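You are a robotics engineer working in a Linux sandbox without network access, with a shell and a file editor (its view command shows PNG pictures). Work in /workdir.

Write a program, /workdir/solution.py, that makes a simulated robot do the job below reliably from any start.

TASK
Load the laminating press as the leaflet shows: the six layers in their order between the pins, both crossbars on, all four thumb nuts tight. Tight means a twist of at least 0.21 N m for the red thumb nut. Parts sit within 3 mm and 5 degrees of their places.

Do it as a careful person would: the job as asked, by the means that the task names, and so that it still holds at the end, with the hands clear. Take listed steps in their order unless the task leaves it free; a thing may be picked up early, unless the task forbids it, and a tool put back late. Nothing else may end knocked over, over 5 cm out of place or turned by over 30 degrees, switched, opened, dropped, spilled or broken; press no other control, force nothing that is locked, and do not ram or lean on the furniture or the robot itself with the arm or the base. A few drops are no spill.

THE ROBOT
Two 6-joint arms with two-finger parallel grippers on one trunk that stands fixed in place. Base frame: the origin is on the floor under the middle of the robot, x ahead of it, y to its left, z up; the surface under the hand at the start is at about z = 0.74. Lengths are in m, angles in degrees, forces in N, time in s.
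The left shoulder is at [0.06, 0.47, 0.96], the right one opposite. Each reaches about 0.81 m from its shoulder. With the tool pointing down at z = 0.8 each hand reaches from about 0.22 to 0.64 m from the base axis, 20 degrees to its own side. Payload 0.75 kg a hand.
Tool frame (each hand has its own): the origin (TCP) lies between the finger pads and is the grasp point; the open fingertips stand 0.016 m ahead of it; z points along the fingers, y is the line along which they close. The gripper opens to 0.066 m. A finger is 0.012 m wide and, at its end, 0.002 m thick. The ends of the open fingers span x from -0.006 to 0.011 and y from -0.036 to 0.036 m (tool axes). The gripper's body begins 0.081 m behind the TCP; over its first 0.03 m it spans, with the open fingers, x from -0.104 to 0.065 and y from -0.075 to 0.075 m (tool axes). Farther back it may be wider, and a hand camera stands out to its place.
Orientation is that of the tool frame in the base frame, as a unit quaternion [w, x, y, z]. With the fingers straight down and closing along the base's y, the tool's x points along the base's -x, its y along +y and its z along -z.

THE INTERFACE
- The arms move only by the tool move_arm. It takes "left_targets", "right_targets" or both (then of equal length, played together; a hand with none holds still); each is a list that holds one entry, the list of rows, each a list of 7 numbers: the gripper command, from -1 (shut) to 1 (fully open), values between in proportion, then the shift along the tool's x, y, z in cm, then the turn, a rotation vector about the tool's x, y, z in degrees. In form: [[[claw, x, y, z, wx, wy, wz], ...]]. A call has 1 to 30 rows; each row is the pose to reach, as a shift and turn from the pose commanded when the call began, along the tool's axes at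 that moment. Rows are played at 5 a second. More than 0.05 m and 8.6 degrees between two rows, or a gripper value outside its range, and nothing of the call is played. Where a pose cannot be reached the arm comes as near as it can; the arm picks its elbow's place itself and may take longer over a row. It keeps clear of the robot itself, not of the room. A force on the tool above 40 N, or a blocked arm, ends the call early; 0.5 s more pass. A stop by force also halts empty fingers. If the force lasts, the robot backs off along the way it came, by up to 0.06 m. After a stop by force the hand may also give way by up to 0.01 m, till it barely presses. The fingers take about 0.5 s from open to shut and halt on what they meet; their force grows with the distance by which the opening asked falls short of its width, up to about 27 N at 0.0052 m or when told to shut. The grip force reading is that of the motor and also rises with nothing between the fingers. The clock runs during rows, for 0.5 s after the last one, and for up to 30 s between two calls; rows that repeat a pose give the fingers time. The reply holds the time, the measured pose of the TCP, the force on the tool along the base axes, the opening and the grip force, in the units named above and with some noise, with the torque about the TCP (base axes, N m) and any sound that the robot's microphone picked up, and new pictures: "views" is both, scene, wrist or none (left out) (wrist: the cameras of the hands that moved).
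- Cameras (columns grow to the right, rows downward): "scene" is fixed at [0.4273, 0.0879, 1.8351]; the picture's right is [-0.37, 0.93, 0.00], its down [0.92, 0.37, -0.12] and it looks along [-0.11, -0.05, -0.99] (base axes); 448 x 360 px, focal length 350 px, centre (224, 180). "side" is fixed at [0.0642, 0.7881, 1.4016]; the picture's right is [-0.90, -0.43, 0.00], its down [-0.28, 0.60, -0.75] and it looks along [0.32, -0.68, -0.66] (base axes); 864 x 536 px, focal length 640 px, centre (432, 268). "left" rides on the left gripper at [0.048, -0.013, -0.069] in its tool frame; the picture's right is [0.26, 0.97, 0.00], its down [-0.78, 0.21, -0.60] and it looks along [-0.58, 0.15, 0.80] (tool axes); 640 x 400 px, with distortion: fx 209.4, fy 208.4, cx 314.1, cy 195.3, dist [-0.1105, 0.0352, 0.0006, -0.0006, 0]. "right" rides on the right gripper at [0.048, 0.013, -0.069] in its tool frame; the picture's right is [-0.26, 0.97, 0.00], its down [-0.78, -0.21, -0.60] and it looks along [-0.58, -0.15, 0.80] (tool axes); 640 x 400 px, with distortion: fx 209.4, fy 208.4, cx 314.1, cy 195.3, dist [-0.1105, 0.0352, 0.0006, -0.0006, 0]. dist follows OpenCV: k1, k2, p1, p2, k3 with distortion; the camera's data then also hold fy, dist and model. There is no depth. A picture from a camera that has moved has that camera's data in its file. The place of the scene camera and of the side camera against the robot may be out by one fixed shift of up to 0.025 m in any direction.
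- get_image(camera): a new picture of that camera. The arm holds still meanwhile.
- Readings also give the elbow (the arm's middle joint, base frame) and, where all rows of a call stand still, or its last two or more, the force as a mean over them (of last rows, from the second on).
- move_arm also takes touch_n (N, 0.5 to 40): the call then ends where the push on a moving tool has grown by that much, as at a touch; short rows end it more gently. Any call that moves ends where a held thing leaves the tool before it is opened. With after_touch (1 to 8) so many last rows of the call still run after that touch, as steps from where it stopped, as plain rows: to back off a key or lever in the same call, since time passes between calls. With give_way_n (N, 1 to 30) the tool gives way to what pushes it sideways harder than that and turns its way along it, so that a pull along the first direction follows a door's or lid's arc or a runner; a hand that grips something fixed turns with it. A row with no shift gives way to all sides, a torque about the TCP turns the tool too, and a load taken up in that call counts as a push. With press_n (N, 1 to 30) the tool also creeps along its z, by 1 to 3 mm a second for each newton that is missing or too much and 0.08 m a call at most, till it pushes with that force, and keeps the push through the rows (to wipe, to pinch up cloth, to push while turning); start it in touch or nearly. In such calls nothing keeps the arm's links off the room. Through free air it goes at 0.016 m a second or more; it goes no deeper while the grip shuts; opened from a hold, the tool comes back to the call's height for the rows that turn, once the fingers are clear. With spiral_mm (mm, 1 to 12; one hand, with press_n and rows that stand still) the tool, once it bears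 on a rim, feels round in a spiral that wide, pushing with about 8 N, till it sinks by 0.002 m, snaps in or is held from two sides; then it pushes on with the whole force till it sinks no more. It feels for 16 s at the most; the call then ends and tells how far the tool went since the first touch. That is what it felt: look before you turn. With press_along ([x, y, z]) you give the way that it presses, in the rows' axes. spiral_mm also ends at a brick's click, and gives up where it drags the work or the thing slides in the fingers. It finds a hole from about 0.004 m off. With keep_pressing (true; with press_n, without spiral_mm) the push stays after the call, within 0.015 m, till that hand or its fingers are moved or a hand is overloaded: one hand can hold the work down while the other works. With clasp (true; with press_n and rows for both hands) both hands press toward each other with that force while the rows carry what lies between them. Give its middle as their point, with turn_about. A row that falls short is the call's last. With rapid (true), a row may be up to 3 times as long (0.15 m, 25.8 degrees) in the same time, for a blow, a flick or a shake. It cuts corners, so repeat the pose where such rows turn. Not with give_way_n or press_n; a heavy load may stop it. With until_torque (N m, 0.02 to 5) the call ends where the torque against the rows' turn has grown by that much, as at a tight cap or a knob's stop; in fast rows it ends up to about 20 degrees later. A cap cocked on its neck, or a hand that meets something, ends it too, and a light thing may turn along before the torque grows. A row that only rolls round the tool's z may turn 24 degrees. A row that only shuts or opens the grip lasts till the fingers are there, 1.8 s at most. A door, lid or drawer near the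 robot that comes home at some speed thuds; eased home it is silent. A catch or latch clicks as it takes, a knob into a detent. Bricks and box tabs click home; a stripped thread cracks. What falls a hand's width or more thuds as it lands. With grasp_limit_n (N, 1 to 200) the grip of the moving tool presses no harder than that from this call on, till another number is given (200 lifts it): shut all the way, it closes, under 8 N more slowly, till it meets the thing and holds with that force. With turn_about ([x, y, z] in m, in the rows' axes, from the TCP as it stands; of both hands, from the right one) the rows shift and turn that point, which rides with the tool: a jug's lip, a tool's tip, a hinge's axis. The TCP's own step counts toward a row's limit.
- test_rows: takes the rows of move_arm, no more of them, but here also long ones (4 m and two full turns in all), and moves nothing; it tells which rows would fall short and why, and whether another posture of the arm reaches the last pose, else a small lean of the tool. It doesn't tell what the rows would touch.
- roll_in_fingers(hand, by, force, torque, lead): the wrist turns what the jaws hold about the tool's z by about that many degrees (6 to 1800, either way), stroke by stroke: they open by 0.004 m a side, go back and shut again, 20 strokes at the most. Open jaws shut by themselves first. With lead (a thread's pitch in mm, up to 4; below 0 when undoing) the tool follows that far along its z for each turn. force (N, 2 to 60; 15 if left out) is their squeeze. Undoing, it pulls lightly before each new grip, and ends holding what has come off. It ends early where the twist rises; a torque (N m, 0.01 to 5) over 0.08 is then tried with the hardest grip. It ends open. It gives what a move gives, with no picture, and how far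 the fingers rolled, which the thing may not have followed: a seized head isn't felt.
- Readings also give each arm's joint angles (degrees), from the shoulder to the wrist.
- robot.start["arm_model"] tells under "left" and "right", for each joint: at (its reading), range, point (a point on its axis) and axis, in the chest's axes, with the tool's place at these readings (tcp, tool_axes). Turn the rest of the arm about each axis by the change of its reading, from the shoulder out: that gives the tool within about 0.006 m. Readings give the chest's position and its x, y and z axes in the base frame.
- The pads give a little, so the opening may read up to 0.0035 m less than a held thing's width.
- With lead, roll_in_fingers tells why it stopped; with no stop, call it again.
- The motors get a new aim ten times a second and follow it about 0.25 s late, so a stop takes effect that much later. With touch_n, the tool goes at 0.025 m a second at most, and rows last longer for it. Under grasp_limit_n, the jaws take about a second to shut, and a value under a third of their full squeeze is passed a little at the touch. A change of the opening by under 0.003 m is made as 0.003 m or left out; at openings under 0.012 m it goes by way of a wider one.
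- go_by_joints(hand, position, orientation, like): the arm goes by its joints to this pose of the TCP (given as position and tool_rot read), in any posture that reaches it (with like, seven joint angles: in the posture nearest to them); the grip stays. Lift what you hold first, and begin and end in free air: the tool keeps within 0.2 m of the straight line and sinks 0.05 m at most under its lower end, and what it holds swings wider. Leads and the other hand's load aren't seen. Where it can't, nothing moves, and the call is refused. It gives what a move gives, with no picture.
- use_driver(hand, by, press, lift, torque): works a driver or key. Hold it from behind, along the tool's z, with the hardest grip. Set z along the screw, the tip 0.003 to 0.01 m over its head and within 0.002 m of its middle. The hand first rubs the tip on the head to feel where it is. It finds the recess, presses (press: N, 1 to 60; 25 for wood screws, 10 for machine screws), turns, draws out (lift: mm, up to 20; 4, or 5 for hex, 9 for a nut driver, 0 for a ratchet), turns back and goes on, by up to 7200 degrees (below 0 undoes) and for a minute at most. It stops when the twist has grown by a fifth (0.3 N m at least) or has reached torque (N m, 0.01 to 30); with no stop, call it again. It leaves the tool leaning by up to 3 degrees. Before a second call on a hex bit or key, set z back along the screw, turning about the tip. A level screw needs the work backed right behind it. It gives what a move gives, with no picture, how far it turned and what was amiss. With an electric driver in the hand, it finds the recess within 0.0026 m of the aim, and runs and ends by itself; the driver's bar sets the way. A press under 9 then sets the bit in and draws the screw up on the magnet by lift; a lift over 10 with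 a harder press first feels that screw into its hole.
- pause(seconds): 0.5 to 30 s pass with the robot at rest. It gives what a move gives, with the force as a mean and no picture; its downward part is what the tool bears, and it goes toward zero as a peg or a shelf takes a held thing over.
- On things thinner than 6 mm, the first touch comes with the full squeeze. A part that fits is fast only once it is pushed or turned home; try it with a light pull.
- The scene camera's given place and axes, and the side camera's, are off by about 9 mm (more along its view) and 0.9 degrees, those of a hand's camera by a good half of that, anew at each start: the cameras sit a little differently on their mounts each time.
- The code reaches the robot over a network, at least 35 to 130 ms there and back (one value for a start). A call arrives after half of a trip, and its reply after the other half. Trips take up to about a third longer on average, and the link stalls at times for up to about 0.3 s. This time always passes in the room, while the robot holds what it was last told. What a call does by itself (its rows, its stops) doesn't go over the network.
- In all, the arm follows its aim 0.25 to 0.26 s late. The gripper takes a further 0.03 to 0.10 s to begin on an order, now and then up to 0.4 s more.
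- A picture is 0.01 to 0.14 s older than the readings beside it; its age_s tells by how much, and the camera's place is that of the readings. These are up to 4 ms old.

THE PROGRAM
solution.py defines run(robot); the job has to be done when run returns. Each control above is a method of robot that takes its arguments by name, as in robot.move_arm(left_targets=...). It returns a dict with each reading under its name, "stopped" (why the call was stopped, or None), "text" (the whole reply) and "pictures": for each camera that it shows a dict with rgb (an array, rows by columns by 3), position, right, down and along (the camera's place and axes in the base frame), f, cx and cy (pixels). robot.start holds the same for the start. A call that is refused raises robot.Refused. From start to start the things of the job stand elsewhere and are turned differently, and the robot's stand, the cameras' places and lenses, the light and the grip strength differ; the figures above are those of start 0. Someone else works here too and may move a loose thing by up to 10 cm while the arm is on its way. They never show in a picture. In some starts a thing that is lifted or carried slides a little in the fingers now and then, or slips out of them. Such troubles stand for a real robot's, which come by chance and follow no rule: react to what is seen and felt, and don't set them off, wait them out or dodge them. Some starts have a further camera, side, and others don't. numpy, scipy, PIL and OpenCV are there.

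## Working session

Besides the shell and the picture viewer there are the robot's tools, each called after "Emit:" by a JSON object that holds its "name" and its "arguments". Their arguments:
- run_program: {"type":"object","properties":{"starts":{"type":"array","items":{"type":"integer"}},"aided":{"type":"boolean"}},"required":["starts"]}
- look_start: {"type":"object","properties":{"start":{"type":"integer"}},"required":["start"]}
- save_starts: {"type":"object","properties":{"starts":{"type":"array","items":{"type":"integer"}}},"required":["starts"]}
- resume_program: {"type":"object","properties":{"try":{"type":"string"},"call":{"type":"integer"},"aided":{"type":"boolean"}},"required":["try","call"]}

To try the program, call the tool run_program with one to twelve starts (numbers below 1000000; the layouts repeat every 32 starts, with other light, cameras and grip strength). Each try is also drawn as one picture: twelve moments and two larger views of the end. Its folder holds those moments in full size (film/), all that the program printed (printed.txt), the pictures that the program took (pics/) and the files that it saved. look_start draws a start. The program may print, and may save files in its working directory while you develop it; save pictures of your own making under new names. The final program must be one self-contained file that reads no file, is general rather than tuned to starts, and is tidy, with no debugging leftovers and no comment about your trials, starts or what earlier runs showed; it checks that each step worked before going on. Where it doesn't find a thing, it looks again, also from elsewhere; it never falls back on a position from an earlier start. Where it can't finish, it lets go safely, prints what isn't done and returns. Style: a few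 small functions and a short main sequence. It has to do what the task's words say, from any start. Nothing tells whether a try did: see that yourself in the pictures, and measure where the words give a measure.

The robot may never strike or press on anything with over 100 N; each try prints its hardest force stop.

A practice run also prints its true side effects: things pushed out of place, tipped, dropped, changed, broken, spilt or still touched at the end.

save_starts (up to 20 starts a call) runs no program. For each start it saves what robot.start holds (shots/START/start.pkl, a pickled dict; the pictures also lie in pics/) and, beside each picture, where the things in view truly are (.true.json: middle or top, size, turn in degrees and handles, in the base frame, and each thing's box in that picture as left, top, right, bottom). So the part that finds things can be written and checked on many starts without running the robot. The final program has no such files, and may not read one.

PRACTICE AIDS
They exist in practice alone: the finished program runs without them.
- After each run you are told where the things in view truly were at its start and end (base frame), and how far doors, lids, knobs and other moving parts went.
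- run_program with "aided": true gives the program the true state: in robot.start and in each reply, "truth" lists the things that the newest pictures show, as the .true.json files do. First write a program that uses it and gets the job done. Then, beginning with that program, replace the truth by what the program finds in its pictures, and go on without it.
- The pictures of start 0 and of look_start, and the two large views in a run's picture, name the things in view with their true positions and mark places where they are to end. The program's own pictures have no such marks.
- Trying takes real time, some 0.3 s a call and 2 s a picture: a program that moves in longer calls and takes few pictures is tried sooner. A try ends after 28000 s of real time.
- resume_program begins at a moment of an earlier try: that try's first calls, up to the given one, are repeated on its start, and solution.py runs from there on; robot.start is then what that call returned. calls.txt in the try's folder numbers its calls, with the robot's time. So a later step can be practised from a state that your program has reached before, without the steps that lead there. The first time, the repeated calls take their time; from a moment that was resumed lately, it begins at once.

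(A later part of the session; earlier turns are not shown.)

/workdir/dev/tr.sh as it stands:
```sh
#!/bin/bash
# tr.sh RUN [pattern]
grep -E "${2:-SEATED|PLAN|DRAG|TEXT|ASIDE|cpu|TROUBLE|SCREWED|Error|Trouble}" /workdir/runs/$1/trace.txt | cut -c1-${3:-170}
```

Emit:
{"name": "run_program", "arguments": {"starts": [111,114,86,225,238,213,300,307,315,318,324,340], "aided": true}}

```text
start 111: the program ran to its end; ended at 2344 s after 1057 calls; force stops 0; side effects: none; picture: runs/037_start111/film.png
truly, at the start (base frame, m): press bed middle [0.377, 0.037, 0.8], turned -80.0 degrees; cork pad middle [0.423, 0.311, 0.756], turned -104.0 degrees; green backing strip middle [0.261, -0.265, 0.763], turned -81.0 degrees; plywood core middle [0.234, 0.091, 0.747], turned -92.0 degrees; white laminate strip middle [0.268, 0.35, 0.755], turned -104.0 degrees; cork pad middle [0.424, -0.238, 0.756], turned -81.0 degrees; black caul middle [0.322, -0.347, 0.761], turned -70.0 degrees; beech crossbar middle [0.545, 0.131, 0.749], turned -90.0 degrees; beech crossbar middle [0.519, -0.04, 0.749], turned -90.0 degrees; red thumb nut middle [0.53, 0.381, 0.749], turned 80.0 degrees; red thumb nut middle [0.525, 0.274, 0.749], turned -110.0 degrees; red thumb nut middle [0.528, -0.192, 0.749], turned -18.0 degrees; red thumb nut middle [0.625, -0.172, 0.749], turned -170.0 degrees; batten rest middle [0.346, 0.331, 0.747], turned -104.0 degrees; batten rest middle [0.345, -0.251, 0.747], turned -81.0 degrees; leaflet middle [0.733, 0.111, 0.873], turned -72.0 degrees
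truly, at the end (base frame, m): press bed middle [0.303, 0.02, 0.8], turned -69.0 degrees; cork pad middle [0.303, 0.02, 0.772], turned -69.0 degrees; green backing strip middle [0.303, 0.021, 0.776], turned -69.0 degrees; plywood core middle [0.304, 0.02, 0.784], turned -69.0 degrees; white laminate strip middle [0.303, 0.021, 0.793], turned -69.0 degrees; cork pad middle [0.303, 0.021, 0.796], turned -70.0 degrees; black caul middle [0.304, 0.02, 0.808], turned 110.0 degrees; beech crossbar middle [0.284, 0.071, 0.826], turned -160.0 degrees; beech crossbar middle [0.323, -0.031, 0.826], turned -160.0 degrees; red thumb nut middle [0.237, 0.054, 0.843], turned 153.0 degrees; red thumb nut middle [0.331, 0.09, 0.844], turned -35.0 degrees; red thumb nut middle [0.276, -0.049, 0.843], turned 91.0 degrees; red thumb nut middle [0.369, -0.013, 0.844], turned -128.0 degrees
The press is loaded and its four thumb nuts are tight.

start 114: the program ran to its end; ended at 2150 s after 958 calls; force stops 0; side effects: none; picture: runs/037_start114/film.png
truly, at the start (base frame, m): press bed middle [0.449, 0.076, 0.8], turned -84.0 degrees; cork pad middle [0.486, 0.379, 0.756], turned -90.0 degrees; green backing strip middle [0.297, -0.228, 0.761], turned -85.0 degrees; plywood core middle [0.352, 0.455, 0.763], turned -99.0 degrees; white laminate strip middle [0.326, 0.38, 0.755], turned -90.0 degrees; cork pad middle [0.462, -0.213, 0.756], turned -85.0 degrees; black caul middle [0.264, -0.08, 0.758], turned -87.0 degrees; beech crossbar middle [0.576, 0.178, 0.749], turned -94.0 degrees; beech crossbar middle [0.577, 0.015, 0.749], turned -89.0 degrees; red thumb nut middle [0.562, 0.379, 0.749], turned -85.0 degrees; red thumb nut middle [0.576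, 0.293, 0.749], turned -78.0 degrees; red thumb nut middle [0.587, -0.125, 0.749], turned 147.0 degrees; red thumb nut middle [0.594, -0.224, 0.749], turned -91.0 degrees; batten rest middle [0.406, 0.379, 0.747], turned -90.0 degrees; batten rest middle [0.382, -0.22, 0.747], turned -85.0 degrees; leaflet middle [0.743, 0.184, 0.873], turned -80.0 degrees
truly, at the end (base frame, m): press bed middle [0.31, 0.016, 0.8], turned -76.0 degrees; cork pad middle [0.31, 0.015, 0.772], turned -76.0 degrees; green backing strip middle [0.31, 0.015, 0.776], turned 104.0 degrees; plywood core middle [0.311, 0.016, 0.784], turned 104.0 degrees; white laminate strip middle [0.31, 0.016, 0.793], turned -76.0 degrees; cork pad middle [0.311, 0.015, 0.796], turned -76.0 degrees; black caul middle [0.311, 0.015, 0.808], turned 104.0 degrees; beech crossbar middle [0.299, 0.069, 0.826], turned 14.0 degrees; beech crossbar middle [0.324, -0.038, 0.826], turned 13.0 degrees; red thumb nut middle [0.249, 0.058, 0.844], turned 6.0 degrees; red thumb nut middle [0.346, 0.081, 0.844], turned -74.0 degrees; red thumb nut middle [0.372, -0.026, 0.844], turned -90.0 degrees; red thumb nut middle [0.275, -0.049, 0.844], turned 83.0 degrees
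The press is loaded and its four thumb nuts are tight.

start 86: the program ran to its end; ended at 2001 s after 973 calls; force stops 0; side effects: none; picture: runs/037_start86/film.png
truly, at the start (base frame, m): press bed middle [0.355, 0.112, 0.8], turned -120.0 degrees; cork pad middle [0.416, 0.416, 0.756], turned -87.0 degrees; green backing strip middle [0.271, -0.227, 0.755], turned -69.0 degrees; plywood core middle [0.322, 0.433, 0.761], turned -77.0 degrees; white laminate strip middle [0.257, 0.407, 0.755], turned -87.0 degrees; cork pad middle [0.425, -0.168, 0.756], turned -69.0 degrees; black caul middle [0.3, -0.226, 0.765], turned -137.0 degrees; beech crossbar middle [0.532, 0.175, 0.749], turned -81.0 degrees; beech crossbar middle [0.535, 0.003, 0.749], turned -89.0 degrees; red thumb nut middle [0.509, 0.401, 0.749], turned -66.0 degrees; red thumb nut middle [0.52, 0.327, 0.749], turned -73.0 degrees; red thumb nut middle [0.629, -0.116, 0.749], turned 159.0 degrees; red thumb nut middle [0.561, -0.3, 0.749], turned 104.0 degrees; batten rest middle [0.35, -0.196, 0.747], turned -69.0 degrees; batten rest middle [0.336, 0.412, 0.747], turned -87.0 degrees; leaflet middle [0.673, 0.19, 0.873], turned -91.0 degrees
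truly, at the end (base frame, m): press bed middle [0.286, 0.034, 0.8], turned -101.0 degrees; cork pad middle [0.285, 0.034, 0.772], turned -102.0 degrees; green backing strip middle [0.286, 0.033, 0.776], turned -102.0 degrees; plywood core middle [0.286, 0.034, 0.784], turned -102.0 degrees; white laminate strip middle [0.285, 0.034, 0.793], turned -102.0 degrees; cork pad middle [0.285, 0.033, 0.796], turned -102.0 degrees; black caul middle [0.286, 0.034, 0.808], turned -101.0 degrees; beech crossbar middle [0.296, 0.088, 0.826], turned -11.0 degrees; beech crossbar middle [0.276, -0.02, 0.826], turned -12.0 degrees; red thumb nut middle [0.248, 0.098, 0.844], turned -7.0 degrees; red thumb nut middle [0.346, 0.078, 0.844], turned -105.0 degrees; red thumb nut middle [0.324, -0.03, 0.844], turned -138.0 degrees; red thumb nut middle [0.226, -0.01, 0.844], turned -92.0 degrees
The press is loaded and its four thumb nuts are tight.

start 225: the program ran to its end; ended at 2389 s after 1060 calls; force stops 0; side effects: none; picture: runs/037_start225/film.png
truly, at the start (base frame, m): press bed middle [0.441, 0.056, 0.8], turned -178.0 degrees; cork pad middle [0.519, 0.265, 0.756], turned -105.0 degrees; green backing strip middle [0.361, -0.165, 0.755], turned -90.0 degrees; plywood core middle [0.47, 0.359, 0.76], turned -100.0 degrees; white laminate strip middle [0.364, 0.305, 0.755], turned -105.0 degrees; cork pad middle [0.526, -0.165, 0.756], turned -90.0 degrees; black caul middle [0.413, -0.161, 0.763], turned -90.0 degrees; beech crossbar middle [0.679, 0.166, 0.749], turned -87.0 degrees; beech crossbar middle [0.613, 0.15, 0.749], turned -93.0 degrees; red thumb nut middle [0.678, 0.363, 0.749], turned -63.0 degrees; red thumb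 nut middle [0.608, 0.343, 0.749], turned -104.0 degrees; red thumb nut middle [0.615, -0.077, 0.749], turned 126.0 degrees; red thumb nut middle [0.529, -0.305, 0.749], turned 89.0 degrees; batten rest middle [0.441, 0.285, 0.747], turned -105.0 degrees; batten rest middle [0.446, -0.165, 0.747], turned -90.0 degrees
truly, at the end (base frame, m): press bed middle [0.365, 0.047, 0.8], turned -128.0 degrees; cork pad middle [0.365, 0.047, 0.772], turned -128.0 degrees; green backing strip middle [0.366, 0.047, 0.776], turned -128.0 degrees; plywood core middle [0.366, 0.047, 0.784], turned -128.0 degrees; white laminate strip middle [0.366, 0.046, 0.793], turned -128.0 degrees; cork pad middle [0.366, 0.047, 0.796], turned -128.0 degrees; black caul middle [0.366, 0.047, 0.808], turned -128.0 degrees; beech crossbar middle [0.332, 0.004, 0.826], turned -38.0 degrees; beech crossbar middle [0.4, 0.09, 0.826], turned -39.0 degrees; red thumb nut middle [0.292, 0.035, 0.844], turned -167.0 degrees; red thumb nut middle [0.36, 0.121, 0.844], turned -71.0 degrees; red thumb nut middle [0.439, 0.059, 0.844], turned 10.0 degrees; red thumb nut middle [0.37, -0.027, 0.844], turned -69.0 degrees
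The press is loaded and its four thumb nuts are tight.

start 238: the program ran to its end; ended at 2170 s after 1010 calls; force stops 0; side effects: none; picture: runs/037_start238/film.png
truly, at the start (base frame, m): press bed middle [0.401, -0.012, 0.8], turned -173.0 degrees; cork pad middle [0.47, 0.271, 0.756], turned -97.0 degrees; green backing strip middle [0.312, -0.24, 0.755], turned -90.0 degrees; plywood core middle [0.341, 0.373, 0.763], turned -19.0 degrees; white laminate strip middle [0.312, 0.292, 0.755], turned -97.0 degrees; cork pad middle [0.477, -0.241, 0.756], turned -90.0 degrees; black caul middle [0.349, -0.231, 0.765], turned 62.0 degrees; beech crossbar middle [0.575, 0.14, 0.749], turned -90.0 degrees; beech crossbar middle [0.582, -0.041, 0.749], turned -92.0 degrees; red thumb nut middle [0.694, 0.411, 0.749], turned -13.0 degrees; red thumb nut middle [0.576, 0.291, 0.749], turned 103.0 degrees; red thumb nut middle [0.57, -0.181, 0.749], turned -66.0 degrees; red thumb nut middle [0.631, -0.24, 0.749], turned -111.0 degrees; batten rest middle [0.391, 0.281, 0.747], turned -97.0 degrees; batten rest middle [0.397, -0.241, 0.747], turned -90.0 degrees; leaflet middle [0.747, 0.031, 0.873], turned -101.0 degrees
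truly, at the end (base frame, m): press bed middle [0.384, -0.007, 0.8], turned -178.0 degrees; cork pad middle [0.384, -0.007, 0.772], turned 2.0 degrees; green backing strip middle [0.384, -0.007, 0.776], turned -178.0 degrees; plywood core middle [0.383, -0.007, 0.784], turned 2.0 degrees; white laminate strip middle [0.383, -0.007, 0.793], turned 2.0 degrees; cork pad middle [0.384, -0.007, 0.796], turned -178.0 degrees; black caul middle [0.384, -0.008, 0.808], turned 2.0 degrees; beech crossbar middle [0.33, -0.01, 0.826], turned 92.0 degrees; beech crossbar middle [0.44, -0.005, 0.826], turned -88.0 degrees; red thumb nut middle [0.437, 0.045, 0.844], turned 112.0 degrees; red thumb nut middle [0.327, 0.04, 0.844], turned 175.0 degrees; red thumb nut middle [0.331, -0.059, 0.844], turned 92.0 degrees; red thumb nut middle [0.441, -0.055, 0.844], turned 158.0 degrees
The press is loaded and its four thumb nuts are tight.

start 213: the program ran to its end; ended at 2198 s after 963 calls; force stops 0; side effects: none; picture: runs/037_start213/film.png
truly, at the start (base frame, m): press bed middle [0.38, -0.06, 0.8], turned -73.0 degrees; cork pad middle [0.468, 0.224, 0.756], turned -87.0 degrees; green backing strip middle [0.305, -0.373, 0.755], turned -86.0 degrees; plywood core middle [0.296, 0.228, 0.763], turned -86.0 degrees; white laminate strip middle [0.308, 0.215, 0.755], turned -87.0 degrees; cork pad middle [0.47, -0.361, 0.756], turned -86.0 degrees; black caul middle [0.291, -0.446, 0.765], turned -80.0 degrees; beech crossbar middle [0.581, 0.05, 0.749], turned 73.0 degrees; beech crossbar middle [0.56, -0.144, 0.749], turned -81.0 degrees; red thumb nut middle [0.631, 0.239, 0.749], turned -88.0 degrees; red thumb nut middle [0.554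, 0.198, 0.749], turned 178.0 degrees; red thumb nut middle [0.589, -0.258, 0.749], turned -16.0 degrees; red thumb nut middle [0.582, -0.358, 0.749], turned -67.0 degrees; batten rest middle [0.388, 0.22, 0.747], turned -87.0 degrees; batten rest middle [0.39, -0.367, 0.747], turned -86.0 degrees
truly, at the end (base frame, m): press bed middle [0.309, -0.026, 0.8], turned -88.0 degrees; cork pad middle [0.308, -0.027, 0.796], turned -88.0 degrees; green backing strip middle [0.309, -0.027, 0.776], turned -88.0 degrees; plywood core middle [0.309, -0.027, 0.784], turned -88.0 degrees; white laminate strip middle [0.309, -0.027, 0.793], turned -88.0 degrees; cork pad middle [0.309, -0.026, 0.772], turned -88.0 degrees; black caul middle [0.309, -0.027, 0.808], turned 92.0 degrees; beech crossbar middle [0.307, 0.028, 0.826], turned 2.0 degrees; beech crossbar middle [0.31, -0.082, 0.826], turned 1.0 degrees; red thumb nut middle [0.357, 0.03, 0.844], turned -56.0 degrees; red thumb nut middle [0.257, 0.027, 0.844], turned -116.0 degrees; red thumb nut middle [0.36, -0.08, 0.844], turned -85.0 degrees; red thumb nut middle [0.26, -0.083, 0.844], turned 105.0 degrees
The press is loaded and its four thumb nuts are tight.

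start 300: the program ran to its end; ended at 2098 s after 941 calls; force stops 0; side effects: none; picture: runs/037_start300/film.png
truly, at the start (base frame, m): press bed middle [0.393, -0.017, 0.8], turned -99.0 degrees; cork pad middle [0.478, 0.3, 0.756], turned -79.0 degrees; green backing strip middle [0.311, -0.316, 0.755], turned -91.0 degrees; plywood core middle [0.351, 0.334, 0.763], turned -54.0 degrees; white laminate strip middle [0.321, 0.268, 0.755], turned -79.0 degrees; cork pad middle [0.476, -0.32, 0.756], turned -91.0 degrees; black caul middle [0.36, -0.344, 0.764], turned -67.0 degrees; beech crossbar middle [0.626, 0.062, 0.749], turned -94.0 degrees; beech crossbar middle [0.551, -0.014, 0.749], turned 112.0 degrees; red thumb nut middle [0.652, 0.282, 0.749], turned 12.0 degrees; red thumb nut middle [0.576, 0.257, 0.749], turned -67.0 degrees; red thumb nut middle [0.575, -0.129, 0.749], turned -129.0 degrees; red thumb nut middle [0.621, -0.299, 0.749], turned 86.0 degrees; batten rest middle [0.399, 0.284, 0.747], turned -79.0 degrees; batten rest middle [0.396, -0.318, 0.747], turned -91.0 degrees
truly, at the end (base frame, m): press bed middle [0.359, 0.002, 0.8], turned -87.0 degrees; cork pad middle [0.359, 0.002, 0.796], turned -88.0 degrees; green backing strip middle [0.359, 0.001, 0.776], turned -88.0 degrees; plywood core middle [0.36, 0.002, 0.784], turned -87.0 degrees; white laminate strip middle [0.359, 0.002, 0.793], turned -87.0 degrees; cork pad middle [0.359, 0.002, 0.772], turned -87.0 degrees; black caul middle [0.359, 0.002, 0.808], turned 93.0 degrees; beech crossbar middle [0.356, 0.056, 0.826], turned -177.0 degrees; beech crossbar middle [0.362, -0.053, 0.826], turned -178.0 degrees; red thumb nut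 middle [0.407, 0.059, 0.844], turned -151.0 degrees; red thumb nut middle [0.307, 0.055, 0.843], turned -26.0 degrees; red thumb nut middle [0.412, -0.051, 0.844], turned 165.0 degrees; red thumb nut middle [0.312, -0.055, 0.843], turned -176.0 degrees
The press is loaded and its four thumb nuts are tight.

start 307: the program ran to its end; ended at 2077 s after 995 calls; force stops 0; side effects: none; picture: runs/037_start307/film.png
truly, at the start (base frame, m): press bed middle [0.415, 0.041, 0.8], turned 84.0 degrees; cork pad middle [0.52, 0.393, 0.756], turned -81.0 degrees; green backing strip middle [0.362, -0.242, 0.755], turned -83.0 degrees; plywood core middle [0.395, 0.385, 0.763], turned -69.0 degrees; white laminate strip middle [0.362, 0.369, 0.755], turned -81.0 degrees; cork pad middle [0.526, -0.221, 0.756], turned -83.0 degrees; black caul middle [0.396, -0.318, 0.765], turned 125.0 degrees; beech crossbar middle [0.608, 0.088, 0.749], turned 165.0 degrees; beech crossbar middle [0.635, -0.058, 0.749], turned -71.0 degrees; red thumb nut middle [0.664, 0.326, 0.749], turned -109.0 degrees; red thumb nut middle [0.558, 0.191, 0.749], turned -105.0 degrees; red thumb nut middle [0.539, -0.071, 0.749], turned -99.0 degrees; red thumb nut middle [0.658, -0.208, 0.749], turned -57.0 degrees; batten rest middle [0.446, -0.231, 0.747], turned -83.0 degrees; batten rest middle [0.441, 0.381, 0.747], turned -81.0 degrees
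truly, at the end (base frame, m): press bed middle [0.357, 0.008, 0.8], turned 81.0 degrees; cork pad middle [0.358, 0.008, 0.772], turned -98.0 degrees; green backing strip middle [0.357, 0.007, 0.776], turned -99.0 degrees; plywood core middle [0.358, 0.007, 0.784], turned -99.0 degrees; white laminate strip middle [0.358, 0.008, 0.793], turned -98.0 degrees; cork pad middle [0.357, 0.008, 0.796], turned -99.0 degrees; black caul middle [0.357, 0.008, 0.808], turned -99.0 degrees; beech crossbar middle [0.366, 0.062, 0.826], turned -9.0 degrees; beech crossbar middle [0.349, -0.047, 0.826], turned -9.0 degrees; red thumb nut middle [0.415, 0.055, 0.843], turned 143.0 degrees; red thumb nut middle [0.316, 0.07, 0.844], turned 18.0 degrees; red thumb nut middle [0.3, -0.039, 0.844], turned 61.0 degrees; red thumb nut middle [0.399, -0.054, 0.843], turned -22.0 degrees
The press is loaded and its four thumb nuts are tight.

start 315: the program ran to its end; ended at 2279 s after 1008 calls; force stops 0; side effects: none; picture: runs/037_start315/film.png
truly, at the start (base frame, m): press bed middle [0.39, -0.05, 0.8], turned -90.0 degrees; cork pad middle [0.435, 0.235, 0.756], turned -90.0 degrees; green backing strip middle [0.27, -0.335, 0.755], turned -90.0 degrees; plywood core middle [0.241, 0.066, 0.754], turned -74.0 degrees; white laminate strip middle [0.275, 0.235, 0.755], turned -90.0 degrees; cork pad middle [0.435, -0.335, 0.756], turned -90.0 degrees; black caul middle [0.351, -0.389, 0.763], turned 101.0 degrees; beech crossbar middle [0.525, 0.04, 0.749], turned -90.0 degrees; beech crossbar middle [0.525, -0.14, 0.749], turned -90.0 degrees; red thumb nut middle [0.512, 0.266, 0.749], turned -76.0 degrees; red thumb nut middle [0.525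, 0.16, 0.749], turned -90.0 degrees; red thumb nut middle [0.525, -0.26, 0.749], turned -90.0 degrees; red thumb nut middle [0.508, -0.371, 0.749], turned 95.0 degrees; batten rest middle [0.355, 0.235, 0.747], turned -90.0 degrees; batten rest middle [0.355, -0.335, 0.747], turned -90.0 degrees; leaflet middle [0.709, -0.05, 0.873], turned -90.0 degrees
truly, at the end (base frame, m): press bed middle [0.317, -0.015, 0.8], turned -74.0 degrees; cork pad middle [0.317, -0.016, 0.796], turned -74.0 degrees; green backing strip middle [0.317, -0.016, 0.776], turned -74.0 degrees; plywood core middle [0.317, -0.015, 0.784], turned -74.0 degrees; white laminate strip middle [0.317, -0.015, 0.793], turned -74.0 degrees; cork pad middle [0.317, -0.015, 0.772], turned -74.0 degrees; black caul middle [0.317, -0.016, 0.808], turned 106.0 degrees; beech crossbar middle [0.301, 0.037, 0.826], turned -164.0 degrees; beech crossbar middle [0.331, -0.068, 0.826], turned -165.0 degrees; red thumb nut middle [0.254, 0.024, 0.844], turned 20.0 degrees; red thumb nut middle [0.35, 0.051, 0.844], turned -36.0 degrees; red thumb nut middle [0.38, -0.054, 0.844], turned -159.0 degrees; red thumb nut middle [0.284, -0.082, 0.844], turned -84.0 degrees
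The press is loaded and its four thumb nuts are tight.

start 318: the program ran to its end; ended at 2004 s after 946 calls; force stops 0; side effects: none; picture: runs/037_start318/film.png
truly, at the start (base frame, m): press bed middle [0.438, -0.058, 0.8], turned -82.0 degrees; cork pad middle [0.483, 0.224, 0.756], turned -93.0 degrees; green backing strip middle [0.324, -0.379, 0.76], turned -86.0 degrees; plywood core middle [0.367, 0.324, 0.762], turned -74.0 degrees; white laminate strip middle [0.323, 0.231, 0.755], turned -93.0 degrees; cork pad middle [0.489, -0.368, 0.756], turned -86.0 degrees; black caul middle [0.29, -0.202, 0.757], turned -84.0 degrees; beech crossbar middle [0.575, 0.025, 0.749], turned -96.0 degrees; beech crossbar middle [0.57, -0.153, 0.749], turned -95.0 degrees; red thumb nut middle [0.657, 0.252, 0.749], turned 93.0 degrees; red thumb nut middle [0.643, 0.118, 0.749], turned -98.0 degrees; red thumb nut middle [0.57, -0.294, 0.749], turned -90.0 degrees; red thumb nut middle [0.576, -0.357, 0.749], turned -15.0 degrees; batten rest middle [0.403, 0.228, 0.747], turned -93.0 degrees; batten rest middle [0.409, -0.374, 0.747], turned -86.0 degrees
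truly, at the end (base frame, m): press bed middle [0.309, -0.024, 0.8], turned -86.0 degrees; cork pad middle [0.309, -0.023, 0.796], turned -86.0 degrees; green backing strip middle [0.309, -0.024, 0.776], turned -86.0 degrees; plywood core middle [0.309, -0.024, 0.784], turned -86.0 degrees; white laminate strip middle [0.308, -0.024, 0.793], turned -86.0 degrees; cork pad middle [0.308, -0.023, 0.772], turned -86.0 degrees; black caul middle [0.309, -0.024, 0.808], turned -86.0 degrees; beech crossbar middle [0.304, 0.031, 0.826], turned -176.0 degrees; beech crossbar middle [0.312, -0.078, 0.826], turned 4.0 degrees; red thumb nut middle [0.255, 0.028, 0.844], turned -75.0 degrees; red thumb nut middle [0.355, 0.035, 0.844], turned 7.0 degrees; red thumb nut middle [0.363, -0.075, 0.844], turned 179.0 degrees; red thumb nut middle [0.263, -0.082, 0.844], turned 145.0 degrees
The press is loaded and its four thumb nuts are tight.

start 324: the program ran to its end; ended at 2225 s after 993 calls; force stops 0; side effects: none; picture: runs/037_start324/film.png
truly, at the start (base frame, m): press bed middle [0.356, -0.141, 0.8], turned 178.0 degrees; cork pad middle [0.422, 0.266, 0.756], turned -65.0 degrees; green backing strip middle [0.278, -0.366, 0.755], turned -93.0 degrees; plywood core middle [0.296, 0.025, 0.747], turned -7.0 degrees; white laminate strip middle [0.278, 0.198, 0.755], turned -65.0 degrees; cork pad middle [0.443, -0.375, 0.756], turned -93.0 degrees; black caul middle [0.258, -0.345, 0.765], turned -97.0 degrees; beech crossbar middle [0.546, 0.003, 0.749], turned -90.0 degrees; beech crossbar middle [0.536, -0.203, 0.749], turned -89.0 degrees; red thumb nut middle [0.554, 0.256, 0.749], turned -163.0 degrees; red thumb nut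 middle [0.462, 0.059, 0.749], turned -163.0 degrees; red thumb nut middle [0.637, -0.322, 0.749], turned 55.0 degrees; red thumb nut middle [0.587, -0.434, 0.749], turned -30.0 degrees; batten rest middle [0.363, -0.371, 0.747], turned -93.0 degrees; batten rest middle [0.35, 0.232, 0.747], turned -65.0 degrees; leaflet middle [0.681, -0.063, 0.873], turned -92.0 degrees
truly, at the end (base frame, m): press bed middle [0.315, -0.017, 0.8], turned 163.0 degrees; cork pad middle [0.315, -0.017, 0.796], turned -17.0 degrees; green backing strip middle [0.315, -0.017, 0.776], turned 163.0 degrees; plywood core middle [0.315, -0.016, 0.784], turned -17.0 degrees; white laminate strip middle [0.315, -0.017, 0.793], turned -17.0 degrees; cork pad middle [0.314, -0.016, 0.772], turned 163.0 degrees; black caul middle [0.315, -0.017, 0.808], turned 163.0 degrees; beech crossbar middle [0.368, -0.032, 0.826], turned -107.0 degrees; beech crossbar middle [0.263, -0.001, 0.826], turned -107.0 degrees; red thumb nut middle [0.277, 0.047, 0.844], turned -106.0 degrees; red thumb nut middle [0.382, 0.015, 0.844], turned 159.0 degrees; red thumb nut middle [0.353, -0.081, 0.844], turned 51.0 degrees; red thumb nut middle [0.247, -0.049, 0.844], turned 152.0 degrees
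The press is loaded and its four thumb nuts are tight.

start 340: the program ran to its end; ended at 1958 s after 890 calls; force stops 0; side effects: none; picture: runs/037_start340/film.png
truly, at the start (base frame, m): press bed middle [0.445, 0.08, 0.8], turned -91.0 degrees; cork pad middle [0.469, 0.367, 0.756], turned -96.0 degrees; green backing strip middle [0.315, -0.236, 0.755], turned -91.0 degrees; plywood core middle [0.308, 0.09, 0.747], turned 80.0 degrees; white laminate strip middle [0.31, 0.382, 0.755], turned -96.0 degrees; cork pad middle [0.48, -0.238, 0.756], turned -91.0 degrees; black caul middle [0.373, -0.263, 0.764], turned -110.0 degrees; beech crossbar middle [0.58, 0.124, 0.749], turned -80.0 degrees; beech crossbar middle [0.57, -0.034, 0.749], turned -106.0 degrees; red thumb nut middle [0.677, 0.224, 0.749], turned -109.0 degrees; red thumb nut middle [0.592, 0.288, 0.749], turned -57.0 degrees; red thumb nut middle [0.559, -0.153, 0.749], turned -151.0 degrees; red thumb nut middle [0.556, -0.223, 0.749], turned 72.0 degrees; batten rest middle [0.4, -0.237, 0.747], turned -91.0 degrees; batten rest middle [0.39, 0.374, 0.747], turned -96.0 degrees; leaflet middle [0.726, -0.058, 0.873], turned -89.0 degrees
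truly, at the end (base frame, m): press bed middle [0.354, 0.016, 0.8], turned -97.0 degrees; cork pad middle [0.355, 0.016, 0.772], turned -97.0 degrees; green backing strip middle [0.355, 0.017, 0.776], turned -97.0 degrees; plywood core middle [0.355, 0.016, 0.784], turned 83.0 degrees; white laminate strip middle [0.354, 0.017, 0.793], turned -97.0 degrees; cork pad middle [0.354, 0.016, 0.796], turned -97.0 degrees; black caul middle [0.355, 0.017, 0.808], turned -97.0 degrees; beech crossbar middle [0.361, 0.071, 0.826], turned -7.0 degrees; beech crossbar middle [0.347, -0.038, 0.826], turned -7.0 degrees; red thumb nut middle [0.411, 0.065, 0.843], turned 59.0 degrees; red thumb nut middle [0.312, 0.077, 0.844], turned 33.0 degrees; red thumb nut middle [0.397, -0.045, 0.843], turned 87.0 degrees; red thumb nut middle [0.298, -0.032, 0.844], turned -65.0 degrees
The press is loaded and its four thumb nuts are tight.
```

```bash
cd /workdir && cp -r src dev/src_037 && for d in runs/037_*; do n=$(basename $d); echo "== $n"; dev/tr.sh $n 'TROUBLE|TEXT|FALLEN|SLIDE|around' 190; grep SCREWED $d/trace.txt | tail -4 | awk '{printf "%s/%s/%s  ", $4,$5,$6}'; echo; done
```

```text
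== 037_start111
123 v33:   TEXT move_arm left hand out of reach, approached as far as the arm can: row 17 (row 17: the arm would meet the robot's body; short by 0.004 m and 0.0 degrees)
123 v33: TROUBLE the left arm was stopped on its way
133 v35: TROUBLE the plywood core is not where it was
145 v39: FALLEN plywood core <0.2160 0.0820 0.7690 y87.0 t0.0> 0.762 <0.2190 0.0792 0.7525 y88.0 t4.9> [0.0136 -0.0847 1.00] [([0.234, 0.091, 0.747], -92.0, 0)]
196 v45: TROUBLE the black caul is not where it was
346 v80: TROUBLE the black caul is not where it was
16/0.56/0.0819  4/0.66/0.0808  4/0.61/0.0809  0/0.64/0.0813  
== 037_start114
334 v78: TROUBLE the crossbar is not where it was
8/0.6/0.0817  4/0.58/0.0806  8/0.55/0.0812  12/0.56/0.0813  
== 037_start213
94 v30:   TEXT move_arm heard: thud | stopped in row 26 (right hand): the held thing left the tool; the commanded pose is now the measured one
94 v30: TROUBLE the right arm was stopped on its way
271 v66: FALLEN black caul <0.3630 -0.5900 0.7720 y54.0 t0.0> 0.91 <0.3631 -0.5925 0.7577 y52.6 t4.5> [-0.015 -0.0766 1.00] [([0.378, -0.567, 0.749], 52.0, 0)]
374 v88: TROUBLE the thumb nut is not where it was
469 v112: TROUBLE the thumb nut does not go in
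4/0.56/0.0821  4/0.6/0.0809  4/0.57/0.0812  0/0.55/0.0812  
== 037_start225
43 v16: TROUBLE the right hand's camera does not make out the press bed
16/0.57/0.0807  0/0.55/0.0815  12/0.55/0.0814  4/0.56/0.0821  
== 037_start238
81 v24:   TEXT move_arm stopped in row 6 (left hand): the held thing left the tool; the commanded pose is now the measured one
81 v24: TROUBLE the left arm was stopped on its way
96 v28: FALLEN cork pad <0.4740 0.2830 0.7590 y81.0 t0.0> 0.934 <0.4718 0.2816 0.7555 y82.1 t0.5> [0.009 -0.002 1.00] [([0.468, 0.272, 0.756], -98.0, 0)]
174 v41:   TEXT move_arm heard: thud | stopped in row 10 (right hand): the held thing left the tool; the commanded pose is now the measured one
174 v41: TROUBLE the right arm was stopped on its way
186 v45: FALLEN green backing strip <0.3330 -0.2210 0.7560 y93.0 t0.0> 0.978 <0.3345 -0.2211 0.7549 y93.6 t1.7> [-0.0058 0.0291 1.00] [([0.329, -0.231, 0.755], -87.0, 0)]
12/0.43/0.0813  12/0.51/0.0812  28/0.49/0.0815  8/0.56/0.0821  
== 037_start300
185 v51:   TEXT move_arm stopped in row 8 (left hand): the held thing left the tool; the commanded pose is now the measured one
185 v51: TROUBLE the left arm was stopped on its way
200 v55: FALLEN white laminate strip <0.3180 0.2560 0.7560 y102.0 t0.0> 0.864 <0.3170 0.2575 0.7566 y101.3 t1.3> [0.003 -0.0218 1.00] [([0.321, 0.268, 0.755], -79.0, 0)]
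531 v136: TROUBLE the thumb nut does not go in
12/0.57/0.0818  30/0.5/0.0809  4/0.56/0.0819  12/0.58/0.0812  
== 037_start307
233 v63:   TEXT move_arm stopped in row 8 (right hand): the held thing left the tool; the commanded pose is now the measured one
233 v63: TROUBLE the right arm was stopped on its way
245 v67: FALLEN black caul <0.4110 -0.4580 0.7720 y153.0 t0.0> 0.894 <0.4172 -0.4675 0.7570 y151.3 t2.9> [0.0236 -0.0452 1.00] [([0.415, -0.462, 0.749], 151.0, 0)]
20/0.6/0.0816  0/0.67/0.0818  16/0.59/0.081  12/0.61/0.0817  
== 037_start315
95 v30: TROUBLE the green backing strip sits badly in the fingers
147 v42:   TEXT move_arm left hand out of reach, approached as far as the arm can: row 16 (row 16: the arm would meet the robot's body; short by 0.003 m and 0.0 degrees)
147 v42: TROUBLE the left arm was stopped on its way
164 v45:   TEXT move_arm left hand out of reach, approached as far as the arm can: row 15 (row 15: the arm would meet the robot's body; short by 0.004 m and 0.0 degrees)
164 v45: TROUBLE the left arm was stopped on its way
181 v48:   TEXT move_arm left hand out of reach, approached as far as the arm can: row 17 (row 17: the arm would meet the robot's body; short by 0.004 m and 0.0 degrees)
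181 v48: TROUBLE the left arm was stopped on its way
198 v51:   TEXT move_arm left hand out of reach, approached as far as the arm can: row 16 (row 16: the arm would meet the robot's body; short by 0.004 m and 0.0 degrees)
198 v51: TROUBLE the left arm was stopped on its way
215 v54:   TEXT move_arm left hand out of reach, approached as far as the arm can: row 16 (row 16: the arm would meet the robot's body; short by 0.003 m and 0.0 degrees)
215 v54: TROUBLE the left arm was stopped on its way
232 v57:   TEXT move_arm left hand out of reach, approached as far as the arm can: row 14 (row 14: the arm would meet the robot's body; short by 0.003 m and 0.0 degrees)
232 v57: TROUBLE the left arm was stopped on its way
249 v60:   TEXT move_arm left hand out of reach, approached as far as the arm can: row 17 (row 17: the arm would meet the robot's body; short by 0.003 m and 0.0 degrees)
249 v60: TROUBLE the left arm was stopped on its way
4/0.59/0.0819  0/0.53/0.0809  8/0.57/0.0812  0/0.45/0.0814  
== 037_start318
199 v51:   TEXT move_arm stopped in row 7 (left hand): the held thing left the tool; the commanded pose is now the measured one
199 v51: TROUBLE the left arm was stopped on its way
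214 v55: FALLEN white laminate strip <0.3060 0.2440 0.7560 y87.0 t0.0> 0.891 <0.3040 0.2422 0.7568 y88.2 t2.4> [0.0059 -0.0422 1.00] [([0.32, 0.233, 0.755], -92.0, 0)]
277 v70: TROUBLE the black caul is not where it was
8/0.46/0.0809  0/0.56/0.081  4/0.44/0.0815  28/0.4/0.0812  
== 037_start324
160 v43:   TEXT move_arm heard: thud | stopped in row 9 (left hand): the held thing left the tool; the commanded pose is now the measured one
160 v43: TROUBLE the left arm was stopped on its way
172 v47: FALLEN plywood core <0.3090 0.0280 0.7690 y171.0 t0.0> 0.887 <0.3101 0.0283 0.7536 y170.8 t4.2> [-0.021 0.0699 1.00] [([0.295, 0.026, 0.747], -10.0, 0)]
179 v50: FALLEN plywood core <0.3101 0.0283 0.7536 y170.8 t4.2> 0.903 <0.3103 0.0279 0.7531 y170.8 t4.3> [-0.0169 0.0739 1.00] [([0.295, 0.026, 0.747], -10.0, 0)]
395 v89:   TEXT move_arm stopped in row 7 (right hand): the held thing left the tool; the commanded pose is now the measured one
395 v89: TROUBLE the right arm was stopped on its way
410 v93: FALLEN crossbar <0.5570 -0.1980 0.7580 y93.0 t0.0> 0.882 <0.5584 -0.1992 0.7571 y93.1 t11.0> [-0.0142 -0.19 0.98] [([0.54, -0.203, 0.749], -87.0, 0)]
4/0.59/0.0816  4/0.57/0.0818  16/0.59/0.0818  0/0.66/0.0812  
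== 037_start340
299 v75: TROUBLE the crossbar is not where it was
4/0.56/0.0811  0/0.56/0.0816  12/0.53/0.0807  0/0.51/0.0818  
== 037_start86
20/0.46/0.0809  0/0.43/0.0813  8/0.42/0.081  0/0.4/0.0823  
```

```bash
cd /workdir && sed -n '/^8[0-9] /,/^30[0-9] /p' runs/037_start315/trace.txt | cut -c1-220 | grep -v -E "scene bed|  bed " | head -90
```

```text
82 v27: SEATED cork pad [-0.21 -0.29 -0.50 0.0129 0.0171 0.0457] 0.951 0.925 [([0.39, -0.05, 0.772], -90.0, 0)]
84 v28:   measure black caul <0.3239 -0.3646 0.7696 y102.0 t0.0> 0.352 <0.3236 -0.3680 0.7661 y102.3 t0.9> 0.867 <0.3229 -0.3667 0.7674 y100.2 t6.7> 0.883 [([0.351, -0.389, 0.763], 101.0, 8)]
84 v28:   measure green backing strip <0.2440 -0.3210 0.7560 y90.0 t0.0> 0.947 <0.2436 -0.3211 0.7549 y88.9 t0.2> 1 <0.2436 -0.3209 0.7550 y88.8 t0.9> 1 [([0.27, -0.335, 0.755], -90.0, 0)]
84 v28: PLAN green backing strip right 0.246 0.532 1.23 <-0.0198 0.0000 0.0100 y-0.0 t0.0> None
88 v29:   near [0.60 0.81 -0.66 -0.001 0.005 0.32] 0.996 [([0.27, -0.335, 0.755], -90.0, 0)]
91 v29:   at [-0.86 -1.06 0.15 0.13 -0.0324 -0.071]
95 v30:   watch [0.37 -0.21 0.59 -0.15 -0.40 -0.58] 0.985 0.0493
95 v30: TROUBLE the green backing strip sits badly in the fingers
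107 v32:   measure black caul <0.3246 -0.3930 0.7661 y99.0 t0.0> 0.115 <0.3244 -0.3993 0.7811 y100.3 t0.3> 0.583 <0.3245 -0.3996 0.7756 y100.2 t5.3> 0.573 [([0.351, -0.389, 0.763], 101.0, 8)]
107 v32:   measure green backing strip <0.3010 -0.5290 0.7420 y0.0 t0.0> 0.894 <0.3006 -0.5298 0.7420 y-0.0 t0.1> 1 <0.3009 -0.5298 0.7416 y-0.1 t2.4> 1 [([0.333, -0.541, 0.741], 1.0, 0)]
107 v32: PLAN green backing strip right 0.276 0.532 0.569 <-0.0114 0.0000 0.0120 y-0.0 t0.0> None
111 v33:   near [0.89 1.10 -0.53 -0.0009 -0.005 0.0132] 1 [([0.333, -0.541, 0.741], 1.0, 0)]
112 v33:   at [1.84 0.0521 -1.91 -0.33 0.31 0.18]
116 v34:   watch [-0.33 -0.11 -0.61 -0.11 0.20 -0.0552] 0.994 0.0493
119 v35:   watch [0.15 0.0169 -0.0819 -0.43 -0.0572 0.0513] 0.931 0.0493
121 v36:   watch [-0.0038 0.0795 -0.053 -0.61 0.10 0.0153] 0.983 0.0493
122 v36:   entered [-0.47 -0.45 -0.57 0.092 0.25 0.0493]
123 v36:   wiggled [0.85 0.48 3.43 -0.0741 0.15 -0.21]
124 v37:   watch [0.25 -0.0084 -0.63 0.50 5.97 -0.22] 0.996 0.0493
124 v37:   depth 1.89
126 v38:   watch [-0.17 0.0525 0.0367 -0.19 0.43 0.0032] 0.969 0.0493
128 v38:   entered [1.18 1.06 1.84 -0.15 0.33 -0.19]
129 v38:   wiggled [0.13 0.59 3.87 -0.0909 0.39 0.15]
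130 v39:   watch [-4.49 -0.0638 -0.0502 0.51 -3.57 0.0664] 0.953 0.0493
130 v39:   depth 4.92
131 v39:   low [-3.04 0.87 -6.12 0.10 -0.21 -0.0839]
136 v40: SEATED green backing strip [0.63 0.0346 -0.83 -0.0774 -0.0486 0.0272] 0.928 0.899 [([0.389, -0.051, 0.776], -90.0, 0)]
142 v41:   measure white laminate strip <0.2600 0.2490 0.7560 y90.0 t0.0> 0.193 <0.2606 0.2493 0.7563 y88.9 t0.0> 0.998 <0.2608 0.2497 0.7556 y88.9 t0.9> 0.998 [([0.275, 0.235, 0.755], -90.0, 0)]
142 v41:   measure plywood core <0.2190 0.0820 0.7690 y105.0 t0.0> 0.651 <0.2221 0.0817 0.7605 y105.2 t0.2> 0.905 <0.2220 0.0805 0.7597 y105.5 t9.1> 0.952 [([0.241, 0.066, 0.754], -74.0, 17)]
142 v41: ASIDE plywood core left <0.3020 0.4020 0.7550 y0.0 t0.0> 1.01 <-0.0126 0.0000 0.0056 y-0.0 t6.0>
146 v42:   near [0.0769 -0.66 -0.28 -0.0001 0.0089 0.0106] 0.871 [([0.241, 0.066, 0.754], -74.0, 17)]
147 v42:   TEXT move_arm left hand out of reach, approached as far as the arm can: row 16 (row 16: the arm would meet the robot's body; short by 0.003 m and 0.0 degrees)
147 v42: TROUBLE the left arm was stopped on its way
159 v44:   measure white laminate strip <0.2636 0.2503 0.7563 y87.0 t0.0> 0.193 <0.2606 0.2494 0.7562 y88.9 t0.0> 0.998 <0.2608 0.2497 0.7555 y88.9 t1.0> 0.998 [([0.275, 0.235, 0.755], -90.0, 0)]
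159 v44:   measure plywood core <0.2217 0.0809 0.7602 y105.0 t0.0> 0.679 <0.2222 0.0815 0.7599 y105.3 t0.1> 0.911 <0.2218 0.0807 0.7597 y105.4 t11.4> 0.977 [([0.241, 0.066, 0.754], -74.0, 17)]
159 v44: ASIDE plywood core left <0.3020 0.4020 0.7550 y0.0 t0.0> 1.67 <-0.0210 0.0000 0.0056 y-0.0 t6.0>
163 v45:   near [-0.0229 -0.29 0.31 -0.0001 0.0077 -0.0391] 0.857 [([0.241, 0.066, 0.754], -74.0, 17)]
164 v45:   TEXT move_arm left hand out of reach, approached as far as the arm can: row 15 (row 15: the arm would meet the robot's body; short by 0.004 m and 0.0 degrees)
164 v45: TROUBLE the left arm was stopped on its way
176 v47:   measure white laminate strip <0.2636 0.2504 0.7562 y87.0 t0.0> 0.182 <0.2606 0.2493 0.7562 y88.9 t0.0> 0.998 <0.2608 0.2497 0.7554 y88.9 t0.9> 0.998 [([0.275, 0.235, 0.755], -90.0, 0)]
176 v47:   measure plywood core <0.2215 0.0825 0.7602 y105.0 t0.0> 0.61 <0.2220 0.0818 0.7599 y105.2 t0.1> 0.907 <0.2219 0.0809 0.7593 y105.4 t8.2> 0.948 [([0.241, 0.066, 0.754], -74.0, 17)]
176 v47: ASIDE plywood core left <0.3020 0.4020 0.7550 y0.0 t0.0> 1.67 <-0.0210 0.0000 0.0056 y-0.0 t6.0>
180 v48:   near [-0.51 -0.48 0.14 -0.0001 0.0079 0.0184] 0.856 [([0.241, 0.066, 0.754], -74.0, 17)]
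181 v48:   TEXT move_arm left hand out of reach, approached as far as the arm can: row 17 (row 17: the arm would meet the robot's body; short by 0.004 m and 0.0 degrees)
181 v48: TROUBLE the left arm was stopped on its way
193 v50:   measure white laminate strip <0.2616 0.2503 0.7562 y87.0 t0.0> 0.211 <0.2603 0.2499 0.7557 y88.9 t0.0> 1 <0.2605 0.2501 0.7549 y88.9 t0.7> 1 [([0.275, 0.235, 0.755], -90.0, 0)]
193 v50:   measure plywood core <0.2216 0.0825 0.7600 y105.0 t0.0> 0.783 <0.2219 0.0823 0.7598 y105.2 t0.1> 0.91 <0.2217 0.0811 0.7595 y105.5 t9.2> 0.94 [([0.241, 0.066, 0.754], -74.0, 17)]
193 v50: ASIDE plywood core left <0.3020 0.4020 0.7550 y0.0 t0.0> 1.67 <-0.0210 0.0000 0.0056 y-0.0 t6.0>
197 v51:   near [0.11 -0.41 0.49 -0.0001 0.0087 -0.0103] 0.856 [([0.241, 0.066, 0.754], -74.0, 17)]
198 v51:   TEXT move_arm left hand out of reach, approached as far as the arm can: row 16 (row 16: the arm would meet the robot's body; short by 0.004 m and 0.0 degrees)
198 v51: TROUBLE the left arm was stopped on its way
210 v53:   measure white laminate strip <0.2593 0.2489 0.7557 y90.0 t0.0> 0.224 <0.2604 0.2494 0.7560 y88.8 t0.0> 0.998 <0.2606 0.2497 0.7554 y88.8 t0.7> 1 [([0.275, 0.235, 0.755], -90.0, 0)]
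210 v53:   measure plywood core <0.2213 0.0815 0.7603 y105.0 t0.0> 0.834 <0.2219 0.0816 0.7602 y105.2 t0.1> 0.916 <0.2216 0.0810 0.7595 y105.3 t8.2> 0.945 [([0.241, 0.066, 0.754], -74.0, 17)]
210 v53: ASIDE plywood core left <0.3020 0.4020 0.7550 y0.0 t0.0> 1.67 <-0.0210 0.0000 0.0056 y-0.0 t6.0>
214 v54:   near [0.20 -0.65 -0.31 -0.0001 0.0056 0.0741] 0.851 [([0.241, 0.066, 0.754], -74.0, 17)]
215 v54:   TEXT move_arm left hand out of reach, approached as far as the arm can: row 16 (row 16: the arm would meet the robot's body; short by 0.003 m and 0.0 degrees)
215 v54: TROUBLE the left arm was stopped on its way
227 v56:   measure white laminate strip <0.2614 0.2504 0.7560 y87.0 t0.0> 0.203 <0.2603 0.2494 0.7564 y88.8 t0.0> 0.996 <0.2605 0.2498 0.7555 y88.8 t0.9> 0.998 [([0.275, 0.235, 0.755], -90.0, 0)]
227 v56:   measure plywood core <0.2215 0.0809 0.7599 y105.0 t0.0> 0.733 <0.2218 0.0818 0.7600 y105.2 t0.2> 0.909 <0.2216 0.0809 0.7594 y105.4 t9.3> 0.965 [([0.241, 0.066, 0.754], -74.0, 17)]
227 v56: ASIDE plywood core left <0.3020 0.4020 0.7550 y0.0 t0.0> 1.67 <-0.0210 0.0000 0.0056 y-0.0 t6.0>
231 v57:   near [-0.46 -0.46 0.14 -0.0001 0.0092 -0.0135] 0.861 [([0.241, 0.066, 0.754], -74.0, 17)]
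232 v57:   TEXT move_arm left hand out of reach, approached as far as the arm can: row 14 (row 14: the arm would meet the robot's body; short by 0.003 m and 0.0 degrees)
232 v57: TROUBLE the left arm was stopped on its way
244 v59:   measure white laminate strip <0.2593 0.2484 0.7564 y90.0 t0.0> 0.23 <0.2604 0.2493 0.7559 y88.9 t0.0> 0.998 <0.2605 0.2495 0.7555 y88.9 t0.5> 1 [([0.275, 0.235, 0.755], -90.0, 0)]
244 v59:   measure plywood core <0.2214 0.0825 0.7601 y105.0 t0.0> 0.869 <0.2218 0.0816 0.7595 y105.2 t0.1> 0.911 <0.2216 0.0809 0.7591 y105.3 t7.4> 0.923 [([0.241, 0.066, 0.754], -74.0, 17)]
244 v59: ASIDE plywood core left <0.3020 0.4020 0.7550 y0.0 t0.0> 1.67 <-0.0210 0.0000 0.0056 y-0.0 t6.0>
248 v60:   near [-0.50 -0.64 0.67 -0.0001 0.0075 -0.051] 0.851 [([0.241, 0.066, 0.754], -74.0, 17)]
249 v60:   TEXT move_arm left hand out of reach, approached as far as the arm can: row 17 (row 17: the arm would meet the robot's body; short by 0.003 m and 0.0 degrees)
249 v60: TROUBLE the left arm was stopped on its way
261 v62:   measure white laminate strip <0.2594 0.2483 0.7559 y90.0 t0.0> 0.216 <0.2606 0.2494 0.7560 y88.9 t0.0> 0.998 <0.2608 0.2497 0.7555 y88.9 t0.8> 0.998 [([0.275, 0.235, 0.755], -90.0, 0)]
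261 v62:   measure plywood core <0.2216 0.0823 0.7601 y105.0 t0.0> 0.878 <0.2220 0.0818 0.7602 y105.2 t0.1> 0.902 <0.2217 0.0807 0.7597 y105.4 t11.0> 0.969 [([0.241, 0.066, 0.754], -74.0, 17)]
261 v62: ASIDE plywood core left <0.3020 0.4020 0.7550 y0.0 t0.0> 1.67 <-0.0210 0.0000 0.0056 y-0.0 t6.0>
265 v63:   near [-0.12 -0.49 0.38 -0.0001 0.008 0.0227] 0.853 [([0.241, 0.066, 0.754], -74.0, 17)]
266 v63:   at [-1.32 0.0604 -0.22 -0.0029 -0.41 0.12]
296 v65: DRAGGED right [-0.0811 0.0217 0.] <0.3695 -0.0376 0.7705 y88.7 t0.0> <0.3036 0.0013 0.7705 y105.8 t0.0> 1.12
299 v66:   measure white laminate strip <0.2616 0.2504 0.7560 y90.0 t0.0> 0.883 <0.2614 0.2505 0.7566 y89.0 t0.1> 1 <0.2614 0.2505 0.7566 y89.0 t0.2> 1 [([0.275, 0.235, 0.755], -90.0, 0)]
299 v66:   measure cork pad <0.4200 0.2470 0.7590 y90.0 t0.0> 0.526 <0.4224 0.2471 0.7594 y88.8 t0.0> 0.861 <0.4233 0.2458 0.7580 y88.8 t4.7> 0.883 [([0.435, 0.235, 0.756], -90.0, 0)]
299 v66:   measure plywood core <0.3030 0.4010 0.7550 y0.0 t0.0> 0.882 <0.3028 0.4003 0.7550 y0.1 t0.3> 0.949 <0.3023 0.4004 0.7542 y0.2 t4.1> 0.994 [([0.313, 0.386, 0.747], 1.0, 0)]
299 v66: PLAN plywood core left 0.274 0.557 0 <0.0030 0.0000 0.0060 y180.0 t0.0> None
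303 v67:   near [1.60 0.77 0.0895 0.0006 -0.0064 -0.13] 1 [([0.313, 0.386, 0.747], 1.0, 0)]
```

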